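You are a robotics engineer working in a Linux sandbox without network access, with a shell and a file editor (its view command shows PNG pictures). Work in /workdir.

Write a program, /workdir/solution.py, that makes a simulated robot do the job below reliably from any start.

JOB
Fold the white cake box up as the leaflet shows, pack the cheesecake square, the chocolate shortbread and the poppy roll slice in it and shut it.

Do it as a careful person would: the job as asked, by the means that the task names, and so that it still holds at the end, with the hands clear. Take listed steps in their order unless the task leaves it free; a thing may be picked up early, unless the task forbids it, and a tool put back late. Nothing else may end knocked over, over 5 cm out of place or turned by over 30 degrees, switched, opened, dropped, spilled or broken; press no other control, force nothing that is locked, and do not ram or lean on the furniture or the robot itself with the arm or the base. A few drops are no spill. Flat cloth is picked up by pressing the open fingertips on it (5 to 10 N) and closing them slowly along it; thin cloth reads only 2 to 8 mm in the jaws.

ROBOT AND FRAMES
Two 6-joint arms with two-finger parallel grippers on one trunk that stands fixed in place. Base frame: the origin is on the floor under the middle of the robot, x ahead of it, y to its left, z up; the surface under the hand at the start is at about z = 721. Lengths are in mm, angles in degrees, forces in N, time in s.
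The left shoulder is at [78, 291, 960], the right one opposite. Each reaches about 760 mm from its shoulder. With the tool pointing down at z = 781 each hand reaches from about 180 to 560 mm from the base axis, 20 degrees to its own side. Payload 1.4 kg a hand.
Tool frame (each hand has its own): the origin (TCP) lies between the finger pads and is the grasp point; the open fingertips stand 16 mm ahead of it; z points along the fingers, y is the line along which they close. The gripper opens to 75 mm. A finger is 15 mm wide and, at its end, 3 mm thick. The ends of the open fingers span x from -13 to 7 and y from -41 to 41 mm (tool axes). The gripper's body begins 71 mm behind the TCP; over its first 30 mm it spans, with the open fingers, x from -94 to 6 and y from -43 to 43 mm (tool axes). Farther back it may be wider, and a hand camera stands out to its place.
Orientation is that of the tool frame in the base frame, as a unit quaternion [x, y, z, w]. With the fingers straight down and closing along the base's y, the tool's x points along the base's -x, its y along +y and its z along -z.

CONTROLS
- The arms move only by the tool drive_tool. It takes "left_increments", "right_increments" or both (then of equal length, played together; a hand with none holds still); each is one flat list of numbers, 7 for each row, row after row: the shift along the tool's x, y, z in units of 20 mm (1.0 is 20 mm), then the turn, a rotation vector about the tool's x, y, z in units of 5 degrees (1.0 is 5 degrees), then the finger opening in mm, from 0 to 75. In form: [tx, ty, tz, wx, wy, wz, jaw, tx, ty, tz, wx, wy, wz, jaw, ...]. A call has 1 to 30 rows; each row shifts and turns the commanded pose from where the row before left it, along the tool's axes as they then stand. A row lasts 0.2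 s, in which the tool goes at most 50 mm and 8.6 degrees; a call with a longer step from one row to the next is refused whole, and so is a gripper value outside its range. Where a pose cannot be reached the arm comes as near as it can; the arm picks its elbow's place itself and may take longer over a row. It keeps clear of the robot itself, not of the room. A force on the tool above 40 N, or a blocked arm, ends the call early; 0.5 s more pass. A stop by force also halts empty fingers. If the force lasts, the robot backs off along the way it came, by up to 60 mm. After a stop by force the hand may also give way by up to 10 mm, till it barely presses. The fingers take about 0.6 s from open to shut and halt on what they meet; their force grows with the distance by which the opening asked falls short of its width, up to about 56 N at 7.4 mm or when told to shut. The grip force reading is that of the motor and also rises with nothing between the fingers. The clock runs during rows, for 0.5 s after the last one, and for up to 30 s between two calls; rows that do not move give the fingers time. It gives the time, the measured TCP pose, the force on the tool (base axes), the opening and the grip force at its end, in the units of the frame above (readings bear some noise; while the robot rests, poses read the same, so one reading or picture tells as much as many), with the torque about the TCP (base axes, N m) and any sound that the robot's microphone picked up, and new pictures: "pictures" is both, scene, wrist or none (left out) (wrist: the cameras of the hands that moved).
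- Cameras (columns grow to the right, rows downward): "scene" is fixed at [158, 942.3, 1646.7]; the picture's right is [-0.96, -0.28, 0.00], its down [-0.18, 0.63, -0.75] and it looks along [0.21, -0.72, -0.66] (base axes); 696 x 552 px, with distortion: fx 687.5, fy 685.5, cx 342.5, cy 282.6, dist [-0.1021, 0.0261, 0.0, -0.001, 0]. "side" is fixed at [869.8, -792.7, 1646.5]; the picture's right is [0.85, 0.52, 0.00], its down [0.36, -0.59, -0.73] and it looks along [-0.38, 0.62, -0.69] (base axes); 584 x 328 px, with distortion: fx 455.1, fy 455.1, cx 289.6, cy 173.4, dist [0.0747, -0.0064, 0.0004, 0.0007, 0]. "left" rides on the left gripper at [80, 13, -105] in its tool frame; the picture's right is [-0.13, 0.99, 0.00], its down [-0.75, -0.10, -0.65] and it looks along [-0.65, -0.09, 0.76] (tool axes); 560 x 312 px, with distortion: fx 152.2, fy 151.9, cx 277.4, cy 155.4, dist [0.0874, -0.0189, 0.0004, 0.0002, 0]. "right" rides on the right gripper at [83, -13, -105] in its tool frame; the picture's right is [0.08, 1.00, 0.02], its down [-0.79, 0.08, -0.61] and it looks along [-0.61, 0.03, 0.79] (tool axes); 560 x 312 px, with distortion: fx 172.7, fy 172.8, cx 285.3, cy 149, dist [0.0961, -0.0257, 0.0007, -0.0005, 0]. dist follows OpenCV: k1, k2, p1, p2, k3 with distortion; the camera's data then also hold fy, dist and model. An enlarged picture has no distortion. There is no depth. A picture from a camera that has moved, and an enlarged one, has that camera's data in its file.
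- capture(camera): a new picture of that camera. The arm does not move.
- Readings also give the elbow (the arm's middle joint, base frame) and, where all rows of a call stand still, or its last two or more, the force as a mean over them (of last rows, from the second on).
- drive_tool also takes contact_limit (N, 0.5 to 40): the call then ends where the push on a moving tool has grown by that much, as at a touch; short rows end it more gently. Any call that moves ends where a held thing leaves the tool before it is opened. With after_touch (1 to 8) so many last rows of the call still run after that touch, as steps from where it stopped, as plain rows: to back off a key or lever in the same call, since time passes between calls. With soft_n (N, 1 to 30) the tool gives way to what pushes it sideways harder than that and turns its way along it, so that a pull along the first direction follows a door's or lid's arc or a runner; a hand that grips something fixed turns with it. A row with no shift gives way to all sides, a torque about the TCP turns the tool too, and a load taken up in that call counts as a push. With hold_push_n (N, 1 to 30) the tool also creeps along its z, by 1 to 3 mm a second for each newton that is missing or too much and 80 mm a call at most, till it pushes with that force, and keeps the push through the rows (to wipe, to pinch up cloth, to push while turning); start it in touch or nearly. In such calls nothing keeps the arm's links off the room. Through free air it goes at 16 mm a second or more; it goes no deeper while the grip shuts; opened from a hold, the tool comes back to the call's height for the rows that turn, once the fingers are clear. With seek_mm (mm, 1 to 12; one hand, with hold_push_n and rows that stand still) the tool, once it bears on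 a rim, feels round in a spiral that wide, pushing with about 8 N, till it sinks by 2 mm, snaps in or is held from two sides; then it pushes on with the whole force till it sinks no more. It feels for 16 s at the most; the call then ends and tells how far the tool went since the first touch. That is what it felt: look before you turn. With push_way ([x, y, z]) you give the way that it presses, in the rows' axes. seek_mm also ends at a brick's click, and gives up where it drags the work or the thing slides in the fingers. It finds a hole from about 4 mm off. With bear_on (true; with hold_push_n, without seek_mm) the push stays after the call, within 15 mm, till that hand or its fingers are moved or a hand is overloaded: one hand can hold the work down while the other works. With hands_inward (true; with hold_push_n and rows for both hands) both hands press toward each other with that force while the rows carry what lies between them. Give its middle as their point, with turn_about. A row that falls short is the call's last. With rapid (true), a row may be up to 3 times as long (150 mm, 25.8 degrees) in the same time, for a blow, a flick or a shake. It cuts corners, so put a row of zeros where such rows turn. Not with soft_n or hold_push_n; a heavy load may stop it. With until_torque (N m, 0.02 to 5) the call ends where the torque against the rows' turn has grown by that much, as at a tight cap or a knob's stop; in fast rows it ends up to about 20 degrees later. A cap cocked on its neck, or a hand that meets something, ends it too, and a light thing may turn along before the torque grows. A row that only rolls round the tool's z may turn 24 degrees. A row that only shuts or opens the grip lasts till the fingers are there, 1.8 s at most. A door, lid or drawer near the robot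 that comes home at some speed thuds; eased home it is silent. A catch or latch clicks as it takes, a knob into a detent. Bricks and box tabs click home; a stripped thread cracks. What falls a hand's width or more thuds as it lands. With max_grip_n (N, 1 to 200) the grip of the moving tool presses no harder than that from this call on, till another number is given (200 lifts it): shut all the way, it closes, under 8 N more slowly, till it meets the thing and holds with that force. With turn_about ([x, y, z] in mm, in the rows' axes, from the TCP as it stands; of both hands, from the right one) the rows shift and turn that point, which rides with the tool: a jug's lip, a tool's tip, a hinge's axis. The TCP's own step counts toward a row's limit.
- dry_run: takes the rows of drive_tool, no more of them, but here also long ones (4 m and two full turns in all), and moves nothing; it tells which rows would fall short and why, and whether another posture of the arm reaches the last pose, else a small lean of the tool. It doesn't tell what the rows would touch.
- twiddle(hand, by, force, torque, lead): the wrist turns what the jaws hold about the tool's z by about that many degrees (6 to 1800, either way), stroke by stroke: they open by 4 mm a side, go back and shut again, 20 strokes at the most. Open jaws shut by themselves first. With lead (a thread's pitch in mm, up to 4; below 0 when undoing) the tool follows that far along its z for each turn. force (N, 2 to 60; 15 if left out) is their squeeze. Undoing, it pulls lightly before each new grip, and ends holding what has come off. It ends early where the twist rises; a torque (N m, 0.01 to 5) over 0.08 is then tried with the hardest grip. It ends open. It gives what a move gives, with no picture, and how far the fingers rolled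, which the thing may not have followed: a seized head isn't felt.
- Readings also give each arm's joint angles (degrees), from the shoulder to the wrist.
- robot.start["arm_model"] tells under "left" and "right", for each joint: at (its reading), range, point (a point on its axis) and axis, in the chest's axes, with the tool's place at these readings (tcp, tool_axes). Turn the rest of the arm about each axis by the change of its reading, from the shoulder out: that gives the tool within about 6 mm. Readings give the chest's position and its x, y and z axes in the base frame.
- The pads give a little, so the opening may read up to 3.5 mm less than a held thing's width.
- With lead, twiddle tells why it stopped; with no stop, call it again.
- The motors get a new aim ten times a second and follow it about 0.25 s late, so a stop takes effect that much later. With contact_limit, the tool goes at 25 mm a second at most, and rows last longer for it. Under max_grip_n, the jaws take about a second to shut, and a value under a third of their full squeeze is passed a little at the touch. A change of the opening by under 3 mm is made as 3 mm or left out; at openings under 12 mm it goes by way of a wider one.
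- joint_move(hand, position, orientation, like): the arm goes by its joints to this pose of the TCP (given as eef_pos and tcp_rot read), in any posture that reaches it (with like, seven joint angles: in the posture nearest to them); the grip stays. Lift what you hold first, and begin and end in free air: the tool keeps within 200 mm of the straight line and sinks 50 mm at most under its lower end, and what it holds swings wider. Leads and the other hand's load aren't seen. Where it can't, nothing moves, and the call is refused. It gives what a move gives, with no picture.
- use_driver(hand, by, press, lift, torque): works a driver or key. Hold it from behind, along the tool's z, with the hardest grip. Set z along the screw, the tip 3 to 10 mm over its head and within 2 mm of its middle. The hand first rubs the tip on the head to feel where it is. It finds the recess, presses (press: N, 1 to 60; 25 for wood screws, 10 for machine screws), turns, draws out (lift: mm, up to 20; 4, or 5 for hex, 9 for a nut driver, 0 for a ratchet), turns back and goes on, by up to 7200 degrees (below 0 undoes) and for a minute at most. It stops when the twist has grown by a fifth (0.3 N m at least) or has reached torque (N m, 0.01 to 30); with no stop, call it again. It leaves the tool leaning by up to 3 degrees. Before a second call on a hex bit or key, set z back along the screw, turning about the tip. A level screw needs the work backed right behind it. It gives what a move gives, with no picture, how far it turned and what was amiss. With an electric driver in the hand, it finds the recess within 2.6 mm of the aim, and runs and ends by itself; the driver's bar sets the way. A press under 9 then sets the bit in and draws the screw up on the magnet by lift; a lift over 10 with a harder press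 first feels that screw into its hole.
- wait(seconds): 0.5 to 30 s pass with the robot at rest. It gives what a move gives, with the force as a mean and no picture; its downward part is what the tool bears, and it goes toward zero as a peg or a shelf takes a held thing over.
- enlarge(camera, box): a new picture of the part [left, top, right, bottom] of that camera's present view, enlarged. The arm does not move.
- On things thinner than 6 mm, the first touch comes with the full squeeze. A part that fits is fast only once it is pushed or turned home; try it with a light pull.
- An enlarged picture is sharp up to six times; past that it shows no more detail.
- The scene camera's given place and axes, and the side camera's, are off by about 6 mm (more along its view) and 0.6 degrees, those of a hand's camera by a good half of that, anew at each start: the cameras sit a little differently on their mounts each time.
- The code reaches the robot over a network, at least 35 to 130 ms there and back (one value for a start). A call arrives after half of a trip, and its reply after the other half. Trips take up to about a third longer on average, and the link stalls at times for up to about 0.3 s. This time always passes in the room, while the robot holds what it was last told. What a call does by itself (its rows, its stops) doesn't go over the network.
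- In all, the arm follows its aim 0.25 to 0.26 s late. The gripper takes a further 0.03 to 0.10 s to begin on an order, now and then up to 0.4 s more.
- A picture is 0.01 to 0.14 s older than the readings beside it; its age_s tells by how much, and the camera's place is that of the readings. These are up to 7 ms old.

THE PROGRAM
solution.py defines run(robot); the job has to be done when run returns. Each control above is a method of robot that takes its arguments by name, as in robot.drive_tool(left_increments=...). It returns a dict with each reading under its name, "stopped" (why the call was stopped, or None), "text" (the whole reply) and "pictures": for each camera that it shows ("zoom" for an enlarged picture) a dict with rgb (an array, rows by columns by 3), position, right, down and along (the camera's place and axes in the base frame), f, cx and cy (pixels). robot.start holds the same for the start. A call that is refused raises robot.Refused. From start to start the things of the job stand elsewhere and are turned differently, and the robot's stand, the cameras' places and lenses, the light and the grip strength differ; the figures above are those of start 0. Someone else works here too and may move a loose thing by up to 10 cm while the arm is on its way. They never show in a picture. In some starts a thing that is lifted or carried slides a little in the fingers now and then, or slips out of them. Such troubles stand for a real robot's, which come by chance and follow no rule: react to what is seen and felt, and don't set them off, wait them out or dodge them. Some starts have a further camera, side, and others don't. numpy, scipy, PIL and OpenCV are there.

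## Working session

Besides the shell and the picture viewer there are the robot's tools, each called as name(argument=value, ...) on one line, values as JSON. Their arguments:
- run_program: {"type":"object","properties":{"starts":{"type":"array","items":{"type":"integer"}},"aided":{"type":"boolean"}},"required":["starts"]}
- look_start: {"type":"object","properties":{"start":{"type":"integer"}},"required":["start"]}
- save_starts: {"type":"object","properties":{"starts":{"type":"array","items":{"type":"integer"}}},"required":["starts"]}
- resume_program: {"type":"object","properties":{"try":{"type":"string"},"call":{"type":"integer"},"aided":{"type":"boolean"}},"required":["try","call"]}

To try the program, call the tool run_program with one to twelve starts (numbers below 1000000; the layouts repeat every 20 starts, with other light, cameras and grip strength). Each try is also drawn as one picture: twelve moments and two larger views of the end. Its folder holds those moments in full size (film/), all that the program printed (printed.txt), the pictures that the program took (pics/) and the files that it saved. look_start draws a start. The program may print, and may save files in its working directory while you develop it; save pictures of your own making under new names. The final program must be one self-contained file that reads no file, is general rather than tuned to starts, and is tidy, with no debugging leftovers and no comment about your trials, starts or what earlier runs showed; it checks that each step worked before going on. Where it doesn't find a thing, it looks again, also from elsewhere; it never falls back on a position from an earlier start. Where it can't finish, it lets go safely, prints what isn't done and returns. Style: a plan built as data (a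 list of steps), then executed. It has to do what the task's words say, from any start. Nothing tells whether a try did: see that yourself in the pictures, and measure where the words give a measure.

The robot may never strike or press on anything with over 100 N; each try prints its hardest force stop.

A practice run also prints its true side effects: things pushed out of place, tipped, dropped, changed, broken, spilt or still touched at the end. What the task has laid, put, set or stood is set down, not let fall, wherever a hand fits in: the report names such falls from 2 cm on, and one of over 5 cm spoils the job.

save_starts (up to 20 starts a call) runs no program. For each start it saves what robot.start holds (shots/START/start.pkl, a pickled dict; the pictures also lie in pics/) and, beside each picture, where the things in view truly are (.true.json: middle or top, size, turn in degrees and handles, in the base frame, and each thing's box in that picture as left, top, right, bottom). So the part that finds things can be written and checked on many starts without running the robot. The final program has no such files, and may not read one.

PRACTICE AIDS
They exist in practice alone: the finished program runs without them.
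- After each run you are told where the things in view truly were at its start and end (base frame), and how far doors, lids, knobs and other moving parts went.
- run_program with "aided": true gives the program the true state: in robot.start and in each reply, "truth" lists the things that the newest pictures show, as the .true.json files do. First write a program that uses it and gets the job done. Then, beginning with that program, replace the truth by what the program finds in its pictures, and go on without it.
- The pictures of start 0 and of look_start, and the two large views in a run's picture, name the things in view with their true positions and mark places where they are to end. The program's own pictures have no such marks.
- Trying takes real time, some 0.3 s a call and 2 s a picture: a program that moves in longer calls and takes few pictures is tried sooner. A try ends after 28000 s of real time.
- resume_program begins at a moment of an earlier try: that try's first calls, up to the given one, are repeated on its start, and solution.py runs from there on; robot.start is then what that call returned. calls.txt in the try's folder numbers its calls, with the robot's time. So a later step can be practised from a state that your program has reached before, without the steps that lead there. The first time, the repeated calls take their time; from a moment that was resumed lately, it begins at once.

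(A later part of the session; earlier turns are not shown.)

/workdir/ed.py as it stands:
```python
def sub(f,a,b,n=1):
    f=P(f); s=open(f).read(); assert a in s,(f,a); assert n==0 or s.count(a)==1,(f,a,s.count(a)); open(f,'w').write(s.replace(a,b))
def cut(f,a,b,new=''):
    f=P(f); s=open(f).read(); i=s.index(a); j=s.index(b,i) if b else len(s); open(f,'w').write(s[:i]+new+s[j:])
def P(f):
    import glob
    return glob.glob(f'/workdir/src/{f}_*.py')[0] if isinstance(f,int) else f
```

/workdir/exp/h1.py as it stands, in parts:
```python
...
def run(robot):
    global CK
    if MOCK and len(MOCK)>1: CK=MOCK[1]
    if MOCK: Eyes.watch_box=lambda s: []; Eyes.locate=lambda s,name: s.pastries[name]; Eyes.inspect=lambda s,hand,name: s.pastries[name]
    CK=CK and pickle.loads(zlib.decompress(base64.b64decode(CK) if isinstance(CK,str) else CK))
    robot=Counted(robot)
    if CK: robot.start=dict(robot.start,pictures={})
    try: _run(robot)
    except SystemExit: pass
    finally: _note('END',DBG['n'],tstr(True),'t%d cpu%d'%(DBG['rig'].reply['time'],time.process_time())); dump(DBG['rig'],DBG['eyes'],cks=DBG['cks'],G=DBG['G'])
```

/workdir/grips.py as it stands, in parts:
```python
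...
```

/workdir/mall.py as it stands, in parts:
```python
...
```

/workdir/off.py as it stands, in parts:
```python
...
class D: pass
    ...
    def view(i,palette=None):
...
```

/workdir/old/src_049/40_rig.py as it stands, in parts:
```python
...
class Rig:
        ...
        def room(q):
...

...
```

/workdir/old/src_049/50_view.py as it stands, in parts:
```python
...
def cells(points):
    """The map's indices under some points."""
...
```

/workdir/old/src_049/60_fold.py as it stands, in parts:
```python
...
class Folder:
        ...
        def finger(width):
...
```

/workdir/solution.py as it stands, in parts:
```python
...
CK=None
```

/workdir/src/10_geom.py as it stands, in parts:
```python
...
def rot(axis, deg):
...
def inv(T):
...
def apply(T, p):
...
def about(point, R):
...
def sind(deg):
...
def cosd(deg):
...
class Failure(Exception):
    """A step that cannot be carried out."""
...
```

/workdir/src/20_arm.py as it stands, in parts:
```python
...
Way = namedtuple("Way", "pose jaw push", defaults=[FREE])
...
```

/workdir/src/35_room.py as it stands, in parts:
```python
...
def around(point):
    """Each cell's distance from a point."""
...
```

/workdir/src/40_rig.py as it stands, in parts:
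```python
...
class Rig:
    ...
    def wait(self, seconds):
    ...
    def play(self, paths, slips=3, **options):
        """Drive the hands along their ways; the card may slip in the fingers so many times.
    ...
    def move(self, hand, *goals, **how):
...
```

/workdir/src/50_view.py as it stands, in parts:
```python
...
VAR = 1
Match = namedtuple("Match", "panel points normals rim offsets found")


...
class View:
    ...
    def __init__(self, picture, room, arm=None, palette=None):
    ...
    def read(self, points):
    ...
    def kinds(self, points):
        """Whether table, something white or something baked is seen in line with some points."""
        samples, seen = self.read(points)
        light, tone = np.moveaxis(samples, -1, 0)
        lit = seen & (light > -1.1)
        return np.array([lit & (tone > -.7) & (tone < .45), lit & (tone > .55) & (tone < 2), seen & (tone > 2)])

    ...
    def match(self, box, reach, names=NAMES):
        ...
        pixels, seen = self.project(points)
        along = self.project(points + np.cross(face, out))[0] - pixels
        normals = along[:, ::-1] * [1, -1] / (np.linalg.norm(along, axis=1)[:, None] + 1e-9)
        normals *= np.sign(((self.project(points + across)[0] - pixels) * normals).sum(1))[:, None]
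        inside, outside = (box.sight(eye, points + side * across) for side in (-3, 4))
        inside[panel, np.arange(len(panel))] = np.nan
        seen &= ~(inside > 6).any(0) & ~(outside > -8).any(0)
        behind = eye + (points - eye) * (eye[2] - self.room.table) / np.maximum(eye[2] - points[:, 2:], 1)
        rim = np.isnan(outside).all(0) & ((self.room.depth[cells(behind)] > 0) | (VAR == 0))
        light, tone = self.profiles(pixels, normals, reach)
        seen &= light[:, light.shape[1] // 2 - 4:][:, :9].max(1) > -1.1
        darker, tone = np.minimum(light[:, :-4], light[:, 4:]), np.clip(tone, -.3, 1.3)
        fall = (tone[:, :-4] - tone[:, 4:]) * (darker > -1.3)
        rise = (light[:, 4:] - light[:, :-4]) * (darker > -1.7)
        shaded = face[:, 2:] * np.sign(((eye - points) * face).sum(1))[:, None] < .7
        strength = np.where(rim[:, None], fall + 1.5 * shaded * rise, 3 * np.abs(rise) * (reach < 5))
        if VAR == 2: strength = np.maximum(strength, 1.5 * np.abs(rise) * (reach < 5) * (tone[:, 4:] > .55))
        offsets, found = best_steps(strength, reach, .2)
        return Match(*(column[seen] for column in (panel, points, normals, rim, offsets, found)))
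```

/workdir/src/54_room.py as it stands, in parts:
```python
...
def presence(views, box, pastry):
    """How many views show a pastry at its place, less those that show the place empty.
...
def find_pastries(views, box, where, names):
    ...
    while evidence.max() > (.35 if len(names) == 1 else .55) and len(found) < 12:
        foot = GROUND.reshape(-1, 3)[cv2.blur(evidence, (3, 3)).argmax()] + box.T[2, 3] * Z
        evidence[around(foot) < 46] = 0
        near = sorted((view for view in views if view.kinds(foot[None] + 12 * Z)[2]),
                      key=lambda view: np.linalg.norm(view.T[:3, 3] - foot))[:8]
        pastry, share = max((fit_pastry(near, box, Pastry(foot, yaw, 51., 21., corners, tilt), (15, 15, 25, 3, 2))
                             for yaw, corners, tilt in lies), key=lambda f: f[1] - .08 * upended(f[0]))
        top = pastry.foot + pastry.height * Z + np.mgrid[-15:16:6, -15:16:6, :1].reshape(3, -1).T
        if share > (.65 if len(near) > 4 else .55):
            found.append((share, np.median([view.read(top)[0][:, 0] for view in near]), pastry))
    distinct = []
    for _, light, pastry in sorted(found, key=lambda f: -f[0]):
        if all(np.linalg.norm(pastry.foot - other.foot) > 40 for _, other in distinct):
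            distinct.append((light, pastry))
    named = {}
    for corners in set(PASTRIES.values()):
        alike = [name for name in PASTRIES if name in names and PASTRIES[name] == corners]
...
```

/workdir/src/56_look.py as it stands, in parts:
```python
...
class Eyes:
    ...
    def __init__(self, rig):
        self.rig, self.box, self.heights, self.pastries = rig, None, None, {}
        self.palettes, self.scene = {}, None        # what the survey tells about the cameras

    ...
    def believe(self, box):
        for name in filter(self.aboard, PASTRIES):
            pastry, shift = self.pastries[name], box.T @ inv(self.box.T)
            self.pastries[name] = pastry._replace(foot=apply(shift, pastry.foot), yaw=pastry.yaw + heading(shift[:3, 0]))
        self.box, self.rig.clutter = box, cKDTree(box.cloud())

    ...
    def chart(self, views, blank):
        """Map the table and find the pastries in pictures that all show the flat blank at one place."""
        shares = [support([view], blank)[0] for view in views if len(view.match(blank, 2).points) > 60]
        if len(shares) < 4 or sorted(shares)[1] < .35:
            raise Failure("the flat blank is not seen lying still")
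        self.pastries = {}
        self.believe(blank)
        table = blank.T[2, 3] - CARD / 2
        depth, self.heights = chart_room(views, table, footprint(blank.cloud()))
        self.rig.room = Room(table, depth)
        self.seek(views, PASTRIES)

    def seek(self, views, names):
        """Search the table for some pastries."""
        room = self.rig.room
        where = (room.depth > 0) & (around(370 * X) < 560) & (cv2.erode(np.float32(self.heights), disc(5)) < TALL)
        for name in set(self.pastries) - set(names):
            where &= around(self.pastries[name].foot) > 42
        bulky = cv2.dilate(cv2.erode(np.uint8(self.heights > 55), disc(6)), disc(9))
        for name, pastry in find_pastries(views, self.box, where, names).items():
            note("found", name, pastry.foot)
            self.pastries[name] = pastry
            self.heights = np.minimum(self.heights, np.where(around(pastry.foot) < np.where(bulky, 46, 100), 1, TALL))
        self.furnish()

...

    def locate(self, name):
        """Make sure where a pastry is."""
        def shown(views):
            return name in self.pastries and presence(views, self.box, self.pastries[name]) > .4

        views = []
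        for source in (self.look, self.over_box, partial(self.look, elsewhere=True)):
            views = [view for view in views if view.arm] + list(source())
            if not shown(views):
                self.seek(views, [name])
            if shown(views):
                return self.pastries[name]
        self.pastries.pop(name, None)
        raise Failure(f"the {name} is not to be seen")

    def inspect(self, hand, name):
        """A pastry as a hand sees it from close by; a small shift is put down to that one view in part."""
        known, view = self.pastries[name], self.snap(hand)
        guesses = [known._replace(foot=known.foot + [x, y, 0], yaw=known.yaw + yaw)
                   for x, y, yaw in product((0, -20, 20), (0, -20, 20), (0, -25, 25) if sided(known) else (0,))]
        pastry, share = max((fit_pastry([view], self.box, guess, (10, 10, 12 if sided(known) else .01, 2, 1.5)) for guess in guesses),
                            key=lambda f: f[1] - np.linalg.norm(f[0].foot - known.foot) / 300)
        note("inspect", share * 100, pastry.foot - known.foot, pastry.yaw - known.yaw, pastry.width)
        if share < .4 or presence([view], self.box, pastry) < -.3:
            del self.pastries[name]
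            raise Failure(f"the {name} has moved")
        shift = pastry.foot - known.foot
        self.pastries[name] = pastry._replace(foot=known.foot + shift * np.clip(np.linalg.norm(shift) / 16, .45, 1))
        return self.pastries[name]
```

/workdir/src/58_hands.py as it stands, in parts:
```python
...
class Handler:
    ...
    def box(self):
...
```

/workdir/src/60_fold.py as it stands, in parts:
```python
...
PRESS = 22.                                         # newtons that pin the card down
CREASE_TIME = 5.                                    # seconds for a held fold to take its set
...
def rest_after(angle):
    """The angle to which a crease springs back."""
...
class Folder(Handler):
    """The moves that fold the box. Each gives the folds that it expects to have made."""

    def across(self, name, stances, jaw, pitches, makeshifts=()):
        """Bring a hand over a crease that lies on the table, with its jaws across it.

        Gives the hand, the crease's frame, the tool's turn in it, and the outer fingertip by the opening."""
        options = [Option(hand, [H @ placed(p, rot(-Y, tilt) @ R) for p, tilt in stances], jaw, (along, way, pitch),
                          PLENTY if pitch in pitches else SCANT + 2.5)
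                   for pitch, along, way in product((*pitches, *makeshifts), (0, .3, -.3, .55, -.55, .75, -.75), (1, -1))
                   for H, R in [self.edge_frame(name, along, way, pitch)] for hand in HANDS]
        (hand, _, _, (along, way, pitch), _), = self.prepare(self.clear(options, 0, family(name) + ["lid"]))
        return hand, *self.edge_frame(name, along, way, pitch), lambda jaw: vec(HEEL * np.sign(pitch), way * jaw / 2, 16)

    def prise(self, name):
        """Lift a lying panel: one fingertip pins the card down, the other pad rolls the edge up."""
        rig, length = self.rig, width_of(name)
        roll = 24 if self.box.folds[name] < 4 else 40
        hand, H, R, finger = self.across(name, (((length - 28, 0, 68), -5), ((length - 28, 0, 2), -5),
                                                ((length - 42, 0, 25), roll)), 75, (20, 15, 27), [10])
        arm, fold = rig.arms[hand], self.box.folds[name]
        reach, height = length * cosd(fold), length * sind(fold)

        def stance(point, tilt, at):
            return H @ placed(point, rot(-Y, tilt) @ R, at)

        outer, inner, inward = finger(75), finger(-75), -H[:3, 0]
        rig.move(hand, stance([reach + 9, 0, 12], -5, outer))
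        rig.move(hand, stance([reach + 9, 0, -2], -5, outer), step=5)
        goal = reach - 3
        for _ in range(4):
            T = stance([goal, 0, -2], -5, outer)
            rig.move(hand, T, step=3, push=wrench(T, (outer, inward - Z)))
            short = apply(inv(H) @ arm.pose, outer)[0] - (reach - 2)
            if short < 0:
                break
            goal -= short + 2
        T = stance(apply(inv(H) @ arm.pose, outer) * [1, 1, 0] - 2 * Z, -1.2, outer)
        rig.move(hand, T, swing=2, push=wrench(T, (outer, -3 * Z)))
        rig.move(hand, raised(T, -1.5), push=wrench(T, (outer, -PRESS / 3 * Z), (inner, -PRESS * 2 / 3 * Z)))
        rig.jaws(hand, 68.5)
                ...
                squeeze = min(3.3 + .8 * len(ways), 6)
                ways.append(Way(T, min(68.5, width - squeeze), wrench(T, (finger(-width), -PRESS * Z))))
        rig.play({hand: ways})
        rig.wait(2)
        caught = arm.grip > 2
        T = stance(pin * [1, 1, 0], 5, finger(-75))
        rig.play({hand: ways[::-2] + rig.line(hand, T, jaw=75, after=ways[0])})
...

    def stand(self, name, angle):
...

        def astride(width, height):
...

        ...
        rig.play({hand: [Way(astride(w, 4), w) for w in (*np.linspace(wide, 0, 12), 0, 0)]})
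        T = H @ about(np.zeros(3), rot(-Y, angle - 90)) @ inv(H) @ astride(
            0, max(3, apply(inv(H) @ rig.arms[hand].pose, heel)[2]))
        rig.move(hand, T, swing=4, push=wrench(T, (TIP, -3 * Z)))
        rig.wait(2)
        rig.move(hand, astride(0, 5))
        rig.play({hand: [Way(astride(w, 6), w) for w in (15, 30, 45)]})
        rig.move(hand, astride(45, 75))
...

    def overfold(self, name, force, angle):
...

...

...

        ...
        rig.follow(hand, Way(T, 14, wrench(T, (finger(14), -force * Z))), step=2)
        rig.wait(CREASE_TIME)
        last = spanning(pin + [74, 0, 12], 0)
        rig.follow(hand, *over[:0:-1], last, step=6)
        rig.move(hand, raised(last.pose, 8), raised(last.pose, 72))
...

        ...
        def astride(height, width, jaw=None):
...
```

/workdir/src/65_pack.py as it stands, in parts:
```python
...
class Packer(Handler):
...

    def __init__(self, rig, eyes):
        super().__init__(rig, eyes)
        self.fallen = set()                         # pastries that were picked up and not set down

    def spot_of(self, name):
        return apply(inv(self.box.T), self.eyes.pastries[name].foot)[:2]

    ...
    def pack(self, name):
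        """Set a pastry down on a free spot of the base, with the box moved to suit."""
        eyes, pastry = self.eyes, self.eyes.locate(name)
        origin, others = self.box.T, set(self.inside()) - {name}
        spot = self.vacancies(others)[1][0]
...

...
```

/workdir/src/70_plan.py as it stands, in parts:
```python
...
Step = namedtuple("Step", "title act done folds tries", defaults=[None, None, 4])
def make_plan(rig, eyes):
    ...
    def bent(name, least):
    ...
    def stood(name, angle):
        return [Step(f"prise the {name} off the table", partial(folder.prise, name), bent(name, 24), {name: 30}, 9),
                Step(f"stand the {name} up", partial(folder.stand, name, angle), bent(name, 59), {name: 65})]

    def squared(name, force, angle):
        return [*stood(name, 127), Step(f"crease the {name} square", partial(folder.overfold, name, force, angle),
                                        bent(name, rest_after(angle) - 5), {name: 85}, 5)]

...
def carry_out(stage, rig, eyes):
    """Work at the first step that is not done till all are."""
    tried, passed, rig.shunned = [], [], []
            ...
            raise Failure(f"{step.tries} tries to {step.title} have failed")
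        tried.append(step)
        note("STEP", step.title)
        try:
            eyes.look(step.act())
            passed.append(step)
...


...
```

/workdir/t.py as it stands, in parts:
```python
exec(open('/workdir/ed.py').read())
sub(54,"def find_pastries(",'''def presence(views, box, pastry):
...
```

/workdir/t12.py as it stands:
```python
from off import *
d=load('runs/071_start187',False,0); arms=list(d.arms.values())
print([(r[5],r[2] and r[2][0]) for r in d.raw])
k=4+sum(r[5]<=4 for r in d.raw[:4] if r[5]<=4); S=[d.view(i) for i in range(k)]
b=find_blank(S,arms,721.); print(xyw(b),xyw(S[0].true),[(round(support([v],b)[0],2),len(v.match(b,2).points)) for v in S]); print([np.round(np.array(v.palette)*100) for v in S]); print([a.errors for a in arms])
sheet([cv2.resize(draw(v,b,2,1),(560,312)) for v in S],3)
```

```bash
cd /workdir && cat > /tmp/e3.py <<'E'
exec(open('/workdir/ed.py').read())
sub(50,'VAR = 1\n','')
sub(50,'''        if VAR == 2: strength = np.maximum(strength, 1.5 * np.abs(rise) * (reach < 5) * (tone[:, 4:] > .55))
''','')
sub(50,'((self.room.depth[cells(behind)] > 0) | (VAR == 0))','(self.room.depth[cells(behind)] > 0)')
sub(50,'''
Match = namedtuple''','''GLARE = np.log(248 + 8)                             # brightness from which a picture is burnt out

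Match = namedtuple''')
sub(50,'lit = seen & (light > -1.1)\n','lit = seen & (light > -1.1) & (light < GLARE - self.palette[0])\n')
sub(50,'''        return Match(*(column[seen]''','''        seen &= found | (light.mean(1) < GLARE - self.palette[0])
        return Match(*(column[seen]''')
# pastries
sub(56,'''        self.palettes, self.scene = {}, None ''','''        self.haunts = {}                            # where each pastry was last found
        self.palettes, self.scene = {}, None ''')
sub(56,"        self.pastries = {}\n        self.believe(blank)","        self.pastries, self.haunts = {}, {}\n        self.believe(blank)")
sub(56,'''"""Search the table for some pastries."""''','''"""Search the table for some pastries; once found, they are not sought where other things stood."""''')
sub(56,'''        for name in set(self.pastries) - set(names):''','''        if set(names) <= set(self.haunts):
            where &= np.any([self.heights < 2, *(around(self.haunts[name]) < 125 for name in names)], 0)
        for name in set(self.pastries) - set(names):''')
sub(56,'''            self.pastries[name] = pastry
''','''            self.pastries[name], self.haunts[name] = pastry, pastry.foot
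''')
sub(54,'if share > (.65 if len(near) > 4 else .55):','if share > (.65 if len(near) > 4 else .55) and where[cells(pastry.foot)]:')
cut(56,'    def locate(self, name):','    def inspect(','''    def sees(self, name):
        """Look for a pastry, from elsewhere if need be; tells whether it is found."""
        def shown(views):
            return name in self.pastries and presence(views, self.box, self.pastries[name]) > .4

        views = []
        for source in (self.look, self.over_box, partial(self.look, elsewhere=True)):
            views = [view for view in views if view.arm] + list(source())
            if not shown(views):
                self.seek(views, [name])
            if shown(views):
                return True
        return False

    def locate(self, name):
        """A pastry where it is seen or, if it is hidden, where a close look is to be taken for it."""
        if not self.sees(name) and name not in self.pastries:
            raise Failure(f"the {name} is not to be seen")
        return self.pastries[name]

''')
sub(65,'''        eyes.locate(name)
''','''        if not eyes.sees(name):
            del eyes.pastries[name]
            raise Failure(f"the {name} is not where it was set down")
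''')
# folding
sub(60,'''    def across(self''','''    def __init__(self, rig, eyes):
        super().__init__(rig, eyes)
        self.prised = []                            # the panel and its fold before each try
        self.creased = set()                        # panels that have been pressed far over

    def across(self''')
sub(60,'''"""Lift a lying panel: one fingertip pins the card down, the other pad rolls the edge up."""''','''"""Lift a lying panel: one fingertip pins the card down, the other pad rolls the edge up.

        After a try that has got it no farther, the fingertip presses harder."""''')
sub(60,'''        reach, height = length * cosd(fold), length * sind(fold)
''','''        reach, height = length * cosd(fold), length * sind(fold)
        press = PRESS + 2 * (sum(panel == name and abs(angle - fold) < 4 for panel, angle in self.prised) % 5)
''')
sub(60,'(outer, -PRESS / 3 * Z), (inner, -PRESS * 2 / 3 * Z)','(outer, -press / 3 * Z), (inner, -press * 2 / 3 * Z)')
sub(60,'(finger(-width), -PRESS * Z)','(finger(-width), -press * Z)')
sub(60,'''        caught = arm.grip > 2
''','''        self.prised.append((name, fold))
        caught = arm.grip > 2
''')
sub(60,'''        T = H @ about(np.zeros(3), rot(-Y, angle - 90)) @ inv(H) @ astride(
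            0, max(3, apply(inv(H) @ rig.arms[hand].pose, heel)[2]))
''','''        level = max(3, apply(inv(H) @ rig.arms[hand].pose, heel)[2])
        T = H @ about(np.zeros(3), rot(-Y, angle - 90)) @ inv(H) @ astride(0, level)
''')
sub(60,'''        rig.move(hand, astride(0, 5))
        rig.play({hand: [Way(astride(w, 6), w) for w in (15, 30, 45)]})''','''        rig.move(hand, astride(0, level))
        rig.play({hand: [Way(astride(w, level + 3), w) for w in (15, 30, 45)]})''')
sub(60,'''        rig.wait(CREASE_TIME)
        last = spanning''','''        rig.wait(CREASE_TIME)
        self.creased.add(name)
        last = spanning''')
sub(70,'bent(name, 24), {name: 30}, 9)','bent(name, 24), {name: 30}, 15)')
sub(70,'bent(name, 59), {name: 65})]','bent(name, 56), {name: 65}, 6)]')
sub(70,'''        return [*stood(name, 127), Step(f"crease the {name} square", partial(folder.overfold, name, force, angle),
                                        bent(name, rest_after(angle) - 5), {name: 85}, 5)]''','''        def done():
            return name in folder.creased and eyes.box.folds[name] >= rest_after(angle) - 5

        return [*stood(name, 127),
                Step(f"crease the {name} square", partial(folder.overfold, name, force, angle), done, {name: 85}, 6)]''')
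sub(70,'''"""Work at the first step that is not done till all are."""''','''"""Work at the first step that is not done till all are; one that takes long is tried in other postures."""''')
sub(70,'''        tried.append(step)
''','''        tried.append(step)
        if tried.count(step) > step.tries / 4:
            rig.shunned += rig.chosen
''')
E
python3 /tmp/e3.py; sed -n 1,8p src/50_view.py; sed -i 's/Eyes.locate=lambda s,name: s.pastries\[name\]/Eyes.sees=lambda s,name: True/' exp/h1.py; ./mk 'calls=1500'; python3 mall.py 0 4 | cut -c1-200; python3 t12.py | sed -n 2p | sed 's/np.float64//g'; grep -h -c "crease the" runs/0[67]*/log.txt | sort | uniq -c | tr '\n' ';'
```

```text
# ---------------------------------------------------------------- pictures

WIDEST = 3.2                                        # squared tangent up to which the lens model holds
GLARE = np.log(248 + 8)                             # brightness from which a picture is burnt out

Match = namedtuple("Match", "panel points normals rim offsets found")
0: pl48,36 pl24,12 pr16,16 calls 356 sim 755 cpu 13
4: aside poppy roll slice right [ 540. -420. 727.] turFF:6.2>12.0 priNW:3.0>12.0 pl42,36 pr24,24 pr24,24 calls 390 sim 824 cpu 16
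[344.8 247.1 724.1   2.6] [356. 236. 721.   2.] [((1.0), 309), ((0.65), 205), ((0.99), 308), ((0.78), 278), ((0.61), 109), ((0.39), 107), ((0.99), 290), ((0.97), 276)]
      6 0;      2 1;      2 2;      5 3;     38 4;      8 5;      1 6;
```

```bash
cd /workdir && sed -i 's/np.log(248 + 8)/np.log(240 + 8)/' src/50_view.py && python3 t12.py | sed -n 2p | sed 's/np.float64//g'; cat >> exp/h1.py <<'E'
_fi=Folder.__init__
def _finit(s,*a):
    _fi(s,*a)
    if CK: s.creased={n for n,a in CK['box'][1].items() if a>80}
Folder.__init__=_finit
E
cat mkck3.py | cut -c1-240; ./mk 'calls=1500'
```

```text
[344.8 247.1 724.1   2.6] [356. 236. 721.   2.] [((1.0), 309), ((0.86), 156), ((0.99), 308), ((0.78), 278), ((0.84), 79), ((0.55), 77), ((0.99), 290), ((0.97), 276)]
from off import *
import os
RUNS={n:f'049_start{20+n}' for n in range(12)}; RUNS.update({13:'050_start33',15:'056_start35',17:'056_start37',19:'056_start39'}); RUNS.update({n%20:f'057_start{n}' for n in (42,45,49,54,56,58)})
for a in sys.argv[1:]: RUNS={int(a.split('start')[1])%20:a for a in sys.argv[1:]}
def one(n):
  try:
    d=load('runs/'+RUNS[n],True,0); looks=getattr(d,'looks',None); n0=looks[0][0][0] if looks else len(d.raw); S=[d.view(i) for i in range(n0)]
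    ck=os.path.exists(f'ck/{n}') and pickle.loads(zlib.decompress(open(f'ck/{n}','rb').read()))
    if getattr(d,'cks',None):
        ck=next(x for k in sorted(d.cks) for x in [pickle.loads(zlib.decompress(d.cks[k]))] if x['box']); ck.update(stage=1,n=0)
    rig,eyes=restore(n,zlib.compress(pickle.dumps(ck)))
    eyes.chart(S,fit(S,Box(ck['box'][0]),{},(18,12,8,5,3,2),list(d.arms.values()))[0])
    ck.update(heights=eyes.heights,depth=np.float16(rig.room.depth),pastries={k:tuple(p) for k,p in eyes.pastries.items()}); open(f'ck/{n}','wb').write(zlib.compress(pickle.dumps(ck)))
    I=flip(topview(rig,eyes),1)[:,:340].copy(); cv2.line(I,(0,214-42),(340,214-42),(0,0,0)); cv2.putText(I,f'{n} ({len(eyes.pastries)})',(5,205),0,.6,(255,255,255),2); return I
  except Exception as e: print(n,repr(e))
from multiprocessing import Pool
cv2.setNumThreads(1)
sheet([I for I in Pool(2).map(one,sorted(RUNS)) if I is not None],4)
```

run_program(starts=[187,188,190,194], aided=true)

```text
start 187: the program ran to its end; ended at 1169 s after 776 calls; force stops 0; side effects: none; picture: runs/072_start187/film.png
truly, at the start (base frame, mm): white cake box middle [356.0, 236.0, 721.0], turned -178.0 degrees; cheesecake square middle [510.0, -99.0, 732.0], turned 75.0 degrees; white cake box inside top [356.0, 235.0, 722.0], turned -178.0 degrees; chocolate shortbread middle [543.0, 101.0, 733.0], turned -89.0 degrees; poppy roll slice middle [534.0, 275.0, 733.0], turned 113.0 degrees; white cake box right lid wing middle [260.0, 2.0, 721.0], turned to 0.0 degrees (shut 90.0, open 0.0); white cake box front wall middle [353.0, 352.0, 721.0], turned to -0.0 degrees (shut 90.0, open 0.0); white cake box lid middle [363.0, 9.0, 721.0], turned to 0.0 degrees (shut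 90.0, open 0.0); white cake box right side middle [244.0, 233.0, 721.0], turned to 0.0 degrees (shut 90.0, open 0.0); white cake box wall top middle [352.0, 380.0, 721.0], turned to -0.0 degrees (shut 90.0, open 0.0); white cake box right front ear middle [241.0, 349.0, 721.0], turned to -0.0 degrees (shut 90.0, open 0.0); white cake box lid flap middle [366.0, -99.0, 721.0], turned to 0.0 degrees (shut 90.0, open 0.0); white cake box inner wall middle [351.0, 408.0, 721.0], turned to -0.0 degrees (shut 90.0, open 0.0); white cake box right back ear middle [248.0, 118.0, 721.0], turned to 0.0 degrees (shut 90.0, open 0.0); white cake box left side middle [468.0, 239.0, 721.0], turned to 0.0 degrees (shut 90.0, open 0.0); white cake box left front ear middle [465.0, 356.0, 721.0], turned to -0.0 degrees (shut 90.0, open 0.0)
truly, at the end (base frame, mm): white cake box middle [376.0, 137.0, 721.0], turned 179.0 degrees; cheesecake square middle [413.0, 102.0, 733.0], turned -3.0 degrees; chocolate shortbread middle [346.0, 103.0, 733.0], turned -91.0 degrees; poppy roll slice middle [377.0, 168.0, 734.0], turned 36.0 degrees; fork middle [260.0, -468.0, 766.0], turned 2.0 degrees; white cake box right front ear middle [322.0, 225.0, 747.0], turned to 89.6 degrees (shut 90.0, open 0.0); white cake box wall top middle [378.0, 224.0, 773.0], turned to 88.2 degrees (shut 90.0, open 0.0); white cake box lid flap middle [378.0, 218.0, 756.0], turned to 88.8 degrees (shut 90.0, open 0.0); white cake box front wall middle [378.0, 226.0, 747.0], turned to 89.5 degrees (shut 90.0, open 0.0); white cake box inner wall middle [378.0, 221.0, 748.0], turned to 91.0 degrees (shut 90.0, open 0.0); white cake box right lid wing middle [296.0, 137.0, 755.0], turned to 96.5 degrees (shut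 90.0, open 0.0); white cake box right side middle [290.0, 139.0, 747.0], turned to 89.8 degrees (shut 90.0, open 0.0); white cake box left front ear middle [435.0, 223.0, 747.0], turned to 89.6 degrees (shut 90.0, open 0.0); white cake box lid middle [376.0, 131.0, 776.0], turned to 90.8 degrees (shut 90.0, open 0.0); white cake box left lid wing middle [456.0, 133.0, 755.0], turned to 96.2 degrees (shut 90.0, open 0.0); white cake box left side middle [462.0, 134.0, 747.0], turned to 89.8 degrees (shut 90.0, open 0.0)
truly, parts that move: white cake box right lid wing turns from 90 (shut) to 0 (open) degrees: 0 at the start, 0 to 165.6 on the way, 96.5 at the end; white cake box front wall turns from 90 (shut) to 0 (open) degrees: -0 at the start, -0 to 90.4 on the way, 89.5 at the end; white cake box lid turns from 90 (shut) to 0 (open) degrees: 0 at the start, -1.8 to 90.8 on the way, 90.8 at the end; white cake box right side turns from 90 (shut) to 0 (open) degrees: 0 at the start, 0 to 147.1 on the way, 89.8 at the end; white cake box wall top turns from 90 (shut) to 0 (open) degrees: -0 at the start, -0 to 101.7 on the way, 88.2 at the end; white cake box right front ear turns from 90 (shut) to 0 (open) degrees: -0 at the start, -14.3 to 159.2 on the way, 89.6 at the end; white cake box lid flap turns from 90 (shut) to 0 (open) degrees: 0 at the start, 0 to 123.4 on the way, 88.8 at the end; white cake box inner wall turns from 90 (shut) to 0 (open) degrees: -0 at the start, -0 to 107.2 on the way, 91 at the end
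Trouble on trying to take the pastries off the card: stopped in row 5 (right hand): the held thing left the tool; the commanded pose is now the measured one
Trouble on trying to pack the cheesecake square: the cheesecake square has moved
The box is folded, packed and shut.

start 188: the program ran to its end; ended at 1154 s after 744 calls; force stops 0; side effects: none; picture: runs/072_start188/film.png
truly, at the start (base frame, mm): white cake box middle [427.0, 169.0, 712.0], turned 149.0 degrees; cheesecake square middle [642.0, 137.0, 725.0], turned -83.0 degrees; white cake box inside top [426.0, 168.0, 713.0], turned 149.0 degrees; chocolate shortbread middle [577.0, -158.0, 722.0], turned 84.0 degrees; poppy roll slice middle [635.0, -17.0, 723.0], turned -151.0 degrees; white cake box right side middle [331.0, 227.0, 712.0], turned to 0.0 degrees (shut 90.0, open 0.0); white cake box lid flap middle [252.0, -118.0, 712.0], turned to 0.0 degrees (shut 90.0, open 0.0); white cake box lid middle [309.0, -26.0, 712.0], turned to 0.0 degrees (shut 90.0, open 0.0); white cake box right front ear middle [392.0, 326.0, 712.0], turned to -0.0 degrees (shut 90.0, open 0.0); white cake box right back ear middle [272.0, 129.0, 712.0], turned to 0.0 degrees (shut 90.0, open 0.0); white cake box right lid wing middle [218.0, 25.0, 712.0], turned to 0.0 degrees (shut 90.0, open 0.0); white cake box front wall middle [487.0, 268.0, 712.0], turned to -0.0 degrees (shut 90.0, open 0.0); white cake box left lid wing middle [395.0, -83.0, 712.0], turned to 0.0 degrees (shut 90.0, open 0.0); white cake box back wall middle [367.0, 70.0, 712.0], turned to -0.0 degrees (shut 90.0, open 0.0); white cake box wall top middle [502.0, 292.0, 712.0], turned to -0.0 degrees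 (shut 90.0, open 0.0); white cake box inner wall middle [516.0, 316.0, 712.0], turned to -0.0 degrees (shut 90.0, open 0.0)
truly, at the end (base frame, mm): white cake box middle [363.0, 162.0, 712.0], turned -173.0 degrees; cheesecake square middle [408.0, 136.0, 725.0], turned -88.0 degrees; white cake box inside top [363.0, 161.0, 713.0], turned -173.0 degrees; chocolate shortbread middle [334.0, 120.0, 724.0], turned 99.0 degrees; poppy roll slice middle [354.0, 192.0, 723.0], turned 157.0 degrees; white cake box wall top middle [352.0, 249.0, 764.0], turned to 89.5 degrees (shut 90.0, open 0.0); white cake box right front ear middle [296.0, 241.0, 737.0], turned to 89.6 degrees (shut 90.0, open 0.0); white cake box front wall middle [351.0, 251.0, 738.0], turned to 89.5 degrees (shut 90.0, open 0.0); white cake box lid flap middle [352.0, 243.0, 743.0], turned to 87.9 degrees (shut 90.0, open 0.0); white cake box inner wall middle [352.0, 246.0, 738.0], turned to 89.7 degrees (shut 90.0, open 0.0); fork middle [270.0, -498.0, 757.0], turned -7.0 degrees; white cake box left front ear middle [407.0, 256.0, 737.0], turned to 89.6 degrees (shut 90.0, open 0.0); white cake box right lid wing middle [283.0, 150.0, 744.0], turned to 95.6 degrees (shut 90.0, open 0.0); white cake box right side middle [278.0, 151.0, 738.0], turned to 91.0 degrees (shut 90.0, open 0.0); white cake box lid middle [364.0, 157.0, 765.0], turned to 91.9 degrees (shut 90.0, open 0.0); white cake box left lid wing middle [442.0, 171.0, 744.0], turned to 97.7 degrees (shut 90.0, open 0.0)
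truly, parts that move: white cake box right side turns from 90 (shut) to 0 (open) degrees: 0 at the start, 0 to 152.6 on the way, 91 at the end; white cake box lid flap turns from 90 (shut) to 0 (open) degrees: 0 at the start, 0 to 121.3 on the way, 87.9 at the end; white cake box lid turns from 90 (shut) to 0 (open) degrees: 0 at the start, -3 to 91.9 on the way, 91.9 at the end; white cake box right front ear turns from 90 (shut) to 0 (open) degrees: -0 at the start, -27.6 to 159.1 on the way, 89.6 at the end; white cake box right back ear turns from 90 (shut) to 0 (open) degrees: 0 at the start, -27.6 to 157.8 on the way, 89.5 at the end; white cake box right lid wing turns from 90 (shut) to 0 (open) degrees: 0 at the start, 0 to 163.6 on the way, 95.6 at the end; white cake box front wall turns from 90 (shut) to 0 (open) degrees: -0 at the start, -0 to 90.5 on the way, 89.5 at the end; white cake box left lid wing turns from 90 (shut) to 0 (open) degrees: 0 at the start, 0 to 167.2 on the way, 97.7 at the end
The box is folded, packed and shut.

start 190: the program ran to its end; ended at 1262 s after 820 calls; force stops 1, the hardest at 40 N; side effects: cb poppy broken; picture: runs/072_start190/film.png
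truly, at the start (base frame, mm): white cake box middle [365.0, 168.0, 718.0], turned 164.0 degrees; cheesecake square middle [557.0, 148.0, 729.0], turned -171.0 degrees; white cake box inside top [364.0, 167.0, 719.0], turned 164.0 degrees; chocolate shortbread middle [514.0, -57.0, 730.0], turned -109.0 degrees; poppy roll slice middle [434.0, -184.0, 729.0], turned 0.0 degrees; white cake box right side middle [257.0, 199.0, 718.0], turned to 0.0 degrees (shut 90.0, open 0.0); white cake box back wall middle [332.0, 57.0, 718.0], turned to -0.0 degrees (shut 90.0, open 0.0); white cake box front wall middle [397.0, 279.0, 718.0], turned to -0.0 degrees (shut 90.0, open 0.0); white cake box left side middle [472.0, 136.0, 718.0], turned to 0.0 degrees (shut 90.0, open 0.0); white cake box right back ear middle [225.0, 89.0, 718.0], turned to 0.0 degrees (shut 90.0, open 0.0); folded daffodil napkin middle [464.0, -571.0, 832.0], turned 45.0 degrees; white cake box wall top middle [405.0, 306.0, 718.0], turned to -0.0 degrees (shut 90.0, open 0.0); white cake box right front ear middle [290.0, 311.0, 718.0], turned to -0.0 degrees (shut 90.0, open 0.0); fork middle [77.0, -498.0, 764.0], turned -15.0 degrees; white cake box left back ear middle [440.0, 26.0, 718.0], turned to 0.0 degrees (shut 90.0, open 0.0); white cake box left front ear middle [505.0, 248.0, 718.0], turned to -0.0 degrees (shut 90.0, open 0.0)
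truly, at the end (base frame, mm): white cake box middle [380.0, 196.0, 718.0], turned 172.0 degrees; cheesecake square middle [415.0, 153.0, 730.0], turned 172.0 degrees; white cake box inside top [380.0, 195.0, 719.0], turned 172.0 degrees; chocolate shortbread middle [336.0, 163.0, 730.0], turned -97.0 degrees; white cake box wall top middle [392.0, 283.0, 770.0], turned to 87.9 degrees (shut 90.0, open 0.0); white cake box right lid wing middle [301.0, 205.0, 750.0], turned to 97.7 degrees (shut 90.0, open 0.0); white cake box right side middle [295.0, 208.0, 744.0], turned to 90.3 degrees (shut 90.0, open 0.0); white cake box lid flap middle [391.0, 276.0, 750.0], turned to 88.0 degrees (shut 90.0, open 0.0); white cake box front wall middle [392.0, 285.0, 744.0], turned to 89.5 degrees (shut 90.0, open 0.0); white cake box inner wall middle [392.0, 280.0, 745.0], turned to 91.3 degrees (shut 90.0, open 0.0); white cake box lid middle [379.0, 190.0, 771.0], turned to 91.8 degrees (shut 90.0, open 0.0); fork middle [77.0, -498.0, 764.0], turned -15.0 degrees; white cake box left front ear middle [448.0, 275.0, 744.0], turned to 89.6 degrees (shut 90.0, open 0.0); white cake box right back ear middle [310.0, 117.0, 744.0], turned to 89.5 degrees (shut 90.0, open 0.0); white cake box left lid wing middle [458.0, 183.0, 751.0], turned to 98.1 degrees (shut 90.0, open 0.0); white cake box back wall middle [367.0, 106.0, 744.0], turned to 87.7 degrees (shut 90.0, open 0.0)
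truly, parts that move: white cake box right side turns from 90 (shut) to 0 (open) degrees: 0 at the start, -0.2 to 153.3 on the way, 90.3 at the end; white cake box back wall turns from 90 (shut) to 0 (open) degrees: -0 at the start, -2.6 to 90.5 on the way, 87.7 at the end; white cake box front wall turns from 90 (shut) to 0 (open) degrees: -0 at the start, -0 to 90.3 on the way, 89.5 at the end; white cake box left side turns from 90 (shut) to 0 (open) degrees: 0 at the start, 0 to 152.1 on the way, 90.3 at the end; white cake box right back ear turns from 90 (shut) to 0 (open) degrees: 0 at the start, -29.1 to 159.4 on the way, 89.5 at the end; white cake box wall top turns from 90 (shut) to 0 (open) degrees: -0 at the start, -0 to 101.6 on the way, 87.9 at the end; white cake box right front ear turns from 90 (shut) to 0 (open) degrees: -0 at the start, -28.4 to 159.4 on the way, 89.6 at the end; white cake box left back ear turns from 90 (shut) to 0 (open) degrees: 0 at the start, -27.3 to 160.4 on the way, 89.5 at the end
Trouble on trying to prise the near side off the table: stopped in row 4 (left hand): the force on the tool passed its limit at 40 N (the readings are from after the stop); the commanded pose is now the measured one
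Trouble on trying to pack the poppy roll slice: stopped in row 7 (left hand): the held thing left the tool; the commanded pose is now the measured one
The box is folded, packed and shut.

start 194: the program ran to its end; ended at 1239 s after 819 calls; force stops 1, the hardest at 40 N; side effects: none; picture: runs/072_start194/film.png
truly, at the start (base frame, mm): white cake box middle [285.0, 33.0, 718.0], turned 175.0 degrees; cheesecake square middle [354.0, -326.0, 729.0], turned 157.0 degrees; white cake box inside top [285.0, 32.0, 719.0], turned 175.0 degrees; chocolate shortbread middle [449.0, -127.0, 729.0], turned 170.0 degrees; poppy roll slice middle [483.0, 89.0, 727.0], turned -56.0 degrees; white cake box front wall middle [296.0, 148.0, 718.0], turned to -0.0 degrees (shut 90.0, open 0.0); white cake box right side middle [173.0, 44.0, 718.0], turned to 0.0 degrees (shut 90.0, open 0.0); white cake box wall top middle [299.0, 176.0, 718.0], turned to -0.0 degrees (shut 90.0, open 0.0); white cake box right front ear middle [185.0, 160.0, 718.0], turned to -0.0 degrees (shut 90.0, open 0.0); white cake box left side middle [397.0, 22.0, 718.0], turned to 0.0 degrees (shut 90.0, open 0.0); white cake box back wall middle [274.0, -82.0, 718.0], turned to -0.0 degrees (shut 90.0, open 0.0); white cake box inner wall middle [301.0, 204.0, 718.0], turned to -0.0 degrees (shut 90.0, open 0.0); white cake box left front ear middle [407.0, 138.0, 718.0], turned to -0.0 degrees (shut 90.0, open 0.0); white cake box right back ear middle [163.0, -71.0, 718.0], turned to 0.0 degrees (shut 90.0, open 0.0); white cake box left back ear middle [385.0, -92.0, 718.0], turned to 0.0 degrees (shut 90.0, open 0.0); white cake box lid middle [263.0, -194.0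, 718.0], turned to 0.0 degrees (shut 90.0, open 0.0)
truly, at the end (base frame, mm): white cake box middle [347.0, 120.0, 718.0], turned 174.0 degrees; cheesecake square middle [379.0, 80.0, 731.0], turned 175.0 degrees; white cake box inside top [347.0, 119.0, 719.0], turned 174.0 degrees; chocolate shortbread middle [311.0, 84.0, 729.0], turned 175.0 degrees; poppy roll slice middle [347.0, 146.0, 729.0], turned -111.0 degrees; white cake box wall top middle [356.0, 207.0, 771.0], turned to 89.6 degrees (shut 90.0, open 0.0); white cake box lid flap middle [355.0, 201.0, 751.0], turned to 88.3 degrees (shut 90.0, open 0.0); white cake box front wall middle [356.0, 209.0, 745.0], turned to 89.5 degrees (shut 90.0, open 0.0); white cake box inner wall middle [356.0, 204.0, 745.0], turned to 89.6 degrees (shut 90.0, open 0.0); white cake box left front ear middle [412.0, 201.0, 744.0], turned to 89.6 degrees (shut 90.0, open 0.0); white cake box right lid wing middle [267.0, 127.0, 751.0], turned to 96.2 degrees (shut 90.0, open 0.0); white cake box right side middle [261.0, 129.0, 745.0], turned to 89.8 degrees (shut 90.0, open 0.0); white cake box lid middle [346.0, 114.0, 772.0], turned to 91.5 degrees (shut 90.0, open 0.0); white cake box left lid wing middle [427.0, 110.0, 751.0], turned to 95.2 degrees (shut 90.0, open 0.0); white cake box left side middle [432.0, 111.0, 745.0], turned to 90.9 degrees (shut 90.0, open 0.0); white cake box right back ear middle [280.0, 39.0, 744.0], turned to 89.5 degrees (shut 90.0, open 0.0)
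truly, parts that move: white cake box front wall turns from 90 (shut) to 0 (open) degrees: -0 at the start, -0 to 90.5 on the way, 89.5 at the end; white cake box right side turns from 90 (shut) to 0 (open) degrees: 0 at the start, 0 to 147.3 on the way, 89.8 at the end; white cake box wall top turns from 90 (shut) to 0 (open) degrees: -0 at the start, -0 to 102.3 on the way, 89.6 at the end; white cake box right front ear turns from 90 (shut) to 0 (open) degrees: -0 at the start, -13.8 to 159.7 on the way, 89.6 at the end; white cake box left side turns from 90 (shut) to 0 (open) degrees: 0 at the start, 0 to 153.1 on the way, 90.9 at the end; white cake box back wall turns from 90 (shut) to 0 (open) degrees: -0 at the start, -20.3 to 90.5 on the way, 87.7 at the end; white cake box inner wall turns from 90 (shut) to 0 (open) degrees: -0 at the start, -0 to 107.3 on the way, 89.6 at the end; white cake box left front ear turns from 90 (shut) to 0 (open) degrees: -0 at the start, -27.7 to 160.2 on the way, 89.6 at the end
Trouble on trying to stand the flap up: stopped in row 8 (left hand): the force on the tool passed its limit at 40 N (the readings are from after the stop); the commanded pose is now the measured one
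The box is folded, packed and shut.
```

```bash
cd /workdir; python3 grips.py '07[12]*' | cut -c1-150; awk '/pack the poppy/,/shut the lid/' runs/072_start190/log.txt | cut -c1-150 | grep -v "^merit" | head -60; grep -n "gone\|found" runs/072_start190/log.txt | cut -c1-100 | head
```

```text
start180 che48-5g11t7 cho49-7g9t8 pop49-3g4t1 
start182 che49-4g5t1 cho50-4g5t16 pop49-6g9t1 
start184 pop47-1g8t1 che49-3g4t7 cho47-4g4t1 pop50-4g6t2 
start185 che48-1g8t1 cho43-0g4t5 pop50-1g8t9 
start187 
start188 
start189 che41-0g4t4 cho49-3g5t32 pop50-2g8t3 
start190 
start191 che50-2g8t2 cho42-0g4t16 pop48-4g3t1 
start193 che46-5g10t1 cho46-2g3t1 pop50-4g4t9 
start194 che48-6g5t0 cho51-5g10t1 - - - - - - - - - - 
start197 che48-6g13t11 cho49-3g19t21 pop48-2g10t1 
start187 che48-0g5t0 - che49-4g4t3 cho48-4g4t1 pop49-5g8t3 
start188 che46-7g7t7 cho47-3g3t0 pop49-4g4t9 
start190 che47-4g7t22 cho47-4g7t8 pop49-0g2t2 pop46-6g4t3 
start194 che46-4g5t1 cho44-0g5t0 pop50-4g4t1 
#724 pack the poppy roll slice cpu61
pack left (36, 126) 36 (0, 31) 0
    #728 r[-56 -539 187] e[2 -1 -2] w59.3  
    #729 l[106 -362 52] e[-1 1 -0] w74.9  
  look#732 |[-2.1  0.5  0.6]
inspect 100.0 [  9.6 -10.2   0. ] -0.0 48.5
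    #734 l[116 -371 36] e[-1 -1 1] w74.9  
    #735 l[117 -371 35] e[-1 -1 0] w74.9  
    #736 l[117 -372 10] e[-0 -2 3] w74.9  
    #737 l[115 -369 4] e[-2 0 -3] w74.9  
    #738 l[117 -371 7] e[-1 -1 0] w74.9  
    #739 l[116 -370 3] e[-2 -0 -4] w48.7 g2 pop[5 -4 1]t2  
    #740 l[103 -340 85] e[103 -368 -11] w41.8  {'stopped': 'stopped in row 7 (left hand): the held thing left the tool; the commanded pose is now the 
    #743 l[118 -368 10] e[-0 2 4] w41.8  
PRINT Trouble on trying to pack the poppy roll slice: stopped in row 7 (left hand): the held thing left the tool; the commanded pose is now the measur
    #744 l[118 -368 11] e[0 2 4] w41.8  
    #745 l[108 -359 73] e[-1 3 -10] w41.8  
    #746 r[-56 -538 187] e[-0 0 0] w59.3  
gone ['poppy roll slice']
found poppy roll slice [ 435.5 -164.3  717.5]
#749 pack the poppy roll slice cpu64
pack left (32, 126) 32 (0, 31) 0
    #753 r[-58 -538 187] e[-0 -1 -2] w59.3  
    #754 l[93 -343 48] e[-1 -2 -3] w74.6  
inspect 66.7 [-4.6  1.5  0. ] -0.0 44.0
    #759 l[95 -343 40] e[2 -2 6] w74.6  
    #760 l[91 -339 30] e[-3 2 -4] w74.6  
    #761 l[95 -343 36] e[1 -2 2] w74.6  
    #762 l[95 -343 10] e[1 -2 4] w74.6  
    #763 l[94 -342 8] e[1 -1 2] w74.6  
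    #764 l[92 -340 4] e[-1 1 -2] w74.6  
    #765 l[92 -340 4] e[-2 1 -2] w45.6 g3 pop[2 -2 -1]t3 box[374,189,718]y-7t0 chee[41,-37,12] choc[-40,-39,12]  
    #766 l[-4 27 93] e[-4 -1 -2] w39.1 g4 pop[-1 -2 -2]t2 box[375,192,718]y-8t0 chee[42,-38,12] choc[-39,-39,12]  
    #770 l[-1 27 93] e[-1 -1 -2] w39.1 g3 pop[-1 -2 -2]t3  
    #771 l[-2 28 7] e[-2 -1 -0] w39.1 g3 pop[-1 -2 -2]t2 popp[-2,27,13]  
    #772 l[-2 27 7] e[-2 -1 -0] w55.2 pop[-1 -2 -3]t0 popp[-2,27,12]  
    #773 l[1 28 91] e[1 -1 -4] w55.2  
  look#776 box[375,192,718]y-8t0 chee[42,-38,12] choc[-39,-39,12] popp[-2,27,12] |
#779 shut the lid cpu67
583:gone ['poppy roll slice']
584:found poppy roll slice [ 435.5 -164.3  717.5]
```

```bash
cd /workdir && for f in runs/0[5-7]*/log.txt; do awk -v f=$(echo $f | cut -d/ -f2) '/^#/{s=$0} /held thing/&&/^    #/&&(s~/pack|pastries/){sub(/\{.*in row/,"row"); sub(/\(.*/,""); print f,$0}' $f; done | grep -v 071_start194 | tr -s ' ' | cut -c1-130; python3 seepics.py 072_start190 3 733 747 758 767 774 776
```

```text
059_start72 #635 r[199 -262 55] e[199 -295 -41] w29.4 row 6 
059_start74 #655 r[63 -438 92] e[28 -403 -3] w17.6 row 11 
059_start74 #792 l[-3 28 43] e[-2 -0 38] w19.0 popp[-2,31,11] row 7 
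063_start103 #691 r[143 -253 81] e[179 -218 -12] w24.2 row 8 
063_start115 #580 l[137 -117 56] e[102 -82 -39] w27.3 row 6 
064_start131 #735 r[181 -148 63] e[181 -181 -32] w21.6 row 6 
064_start134 #657 r[65 -493 56] e[28 -458 -40] w14.0 row 5 
064_start134 #679 r[38 -35 92] e[1 -0 -4] w19.1 row 1 
065_start134 #655 r[62 -455 95] e[25 -420 -1] w25.0 row 11 
067_start144 #669 r[229 -379 56] e[262 -344 -38] w25.4 row 4 
067_start153 #664 l[207 -172 86] e[243 -137 -7] w20.4 row 7 
069_start163 #679 r[187 -182 83] e[187 -215 -12] w45.4 g5 pop[2 3 -10]t1 row 8 
069_start166 #652 l[75 17 89] e[109 52 -5] w38.0 row 12 
069_start167 #687 l[103 -35 87] e[137 -0 -7] w41.8 row 10 
072_start187 #356 r[151 -199 65] e[-37 142 -28] w42.4 box[395,120,722]y-9t0 row 5 
072_start190 #740 l[103 -340 85] e[103 -368 -11] w41.8 row 7 
```

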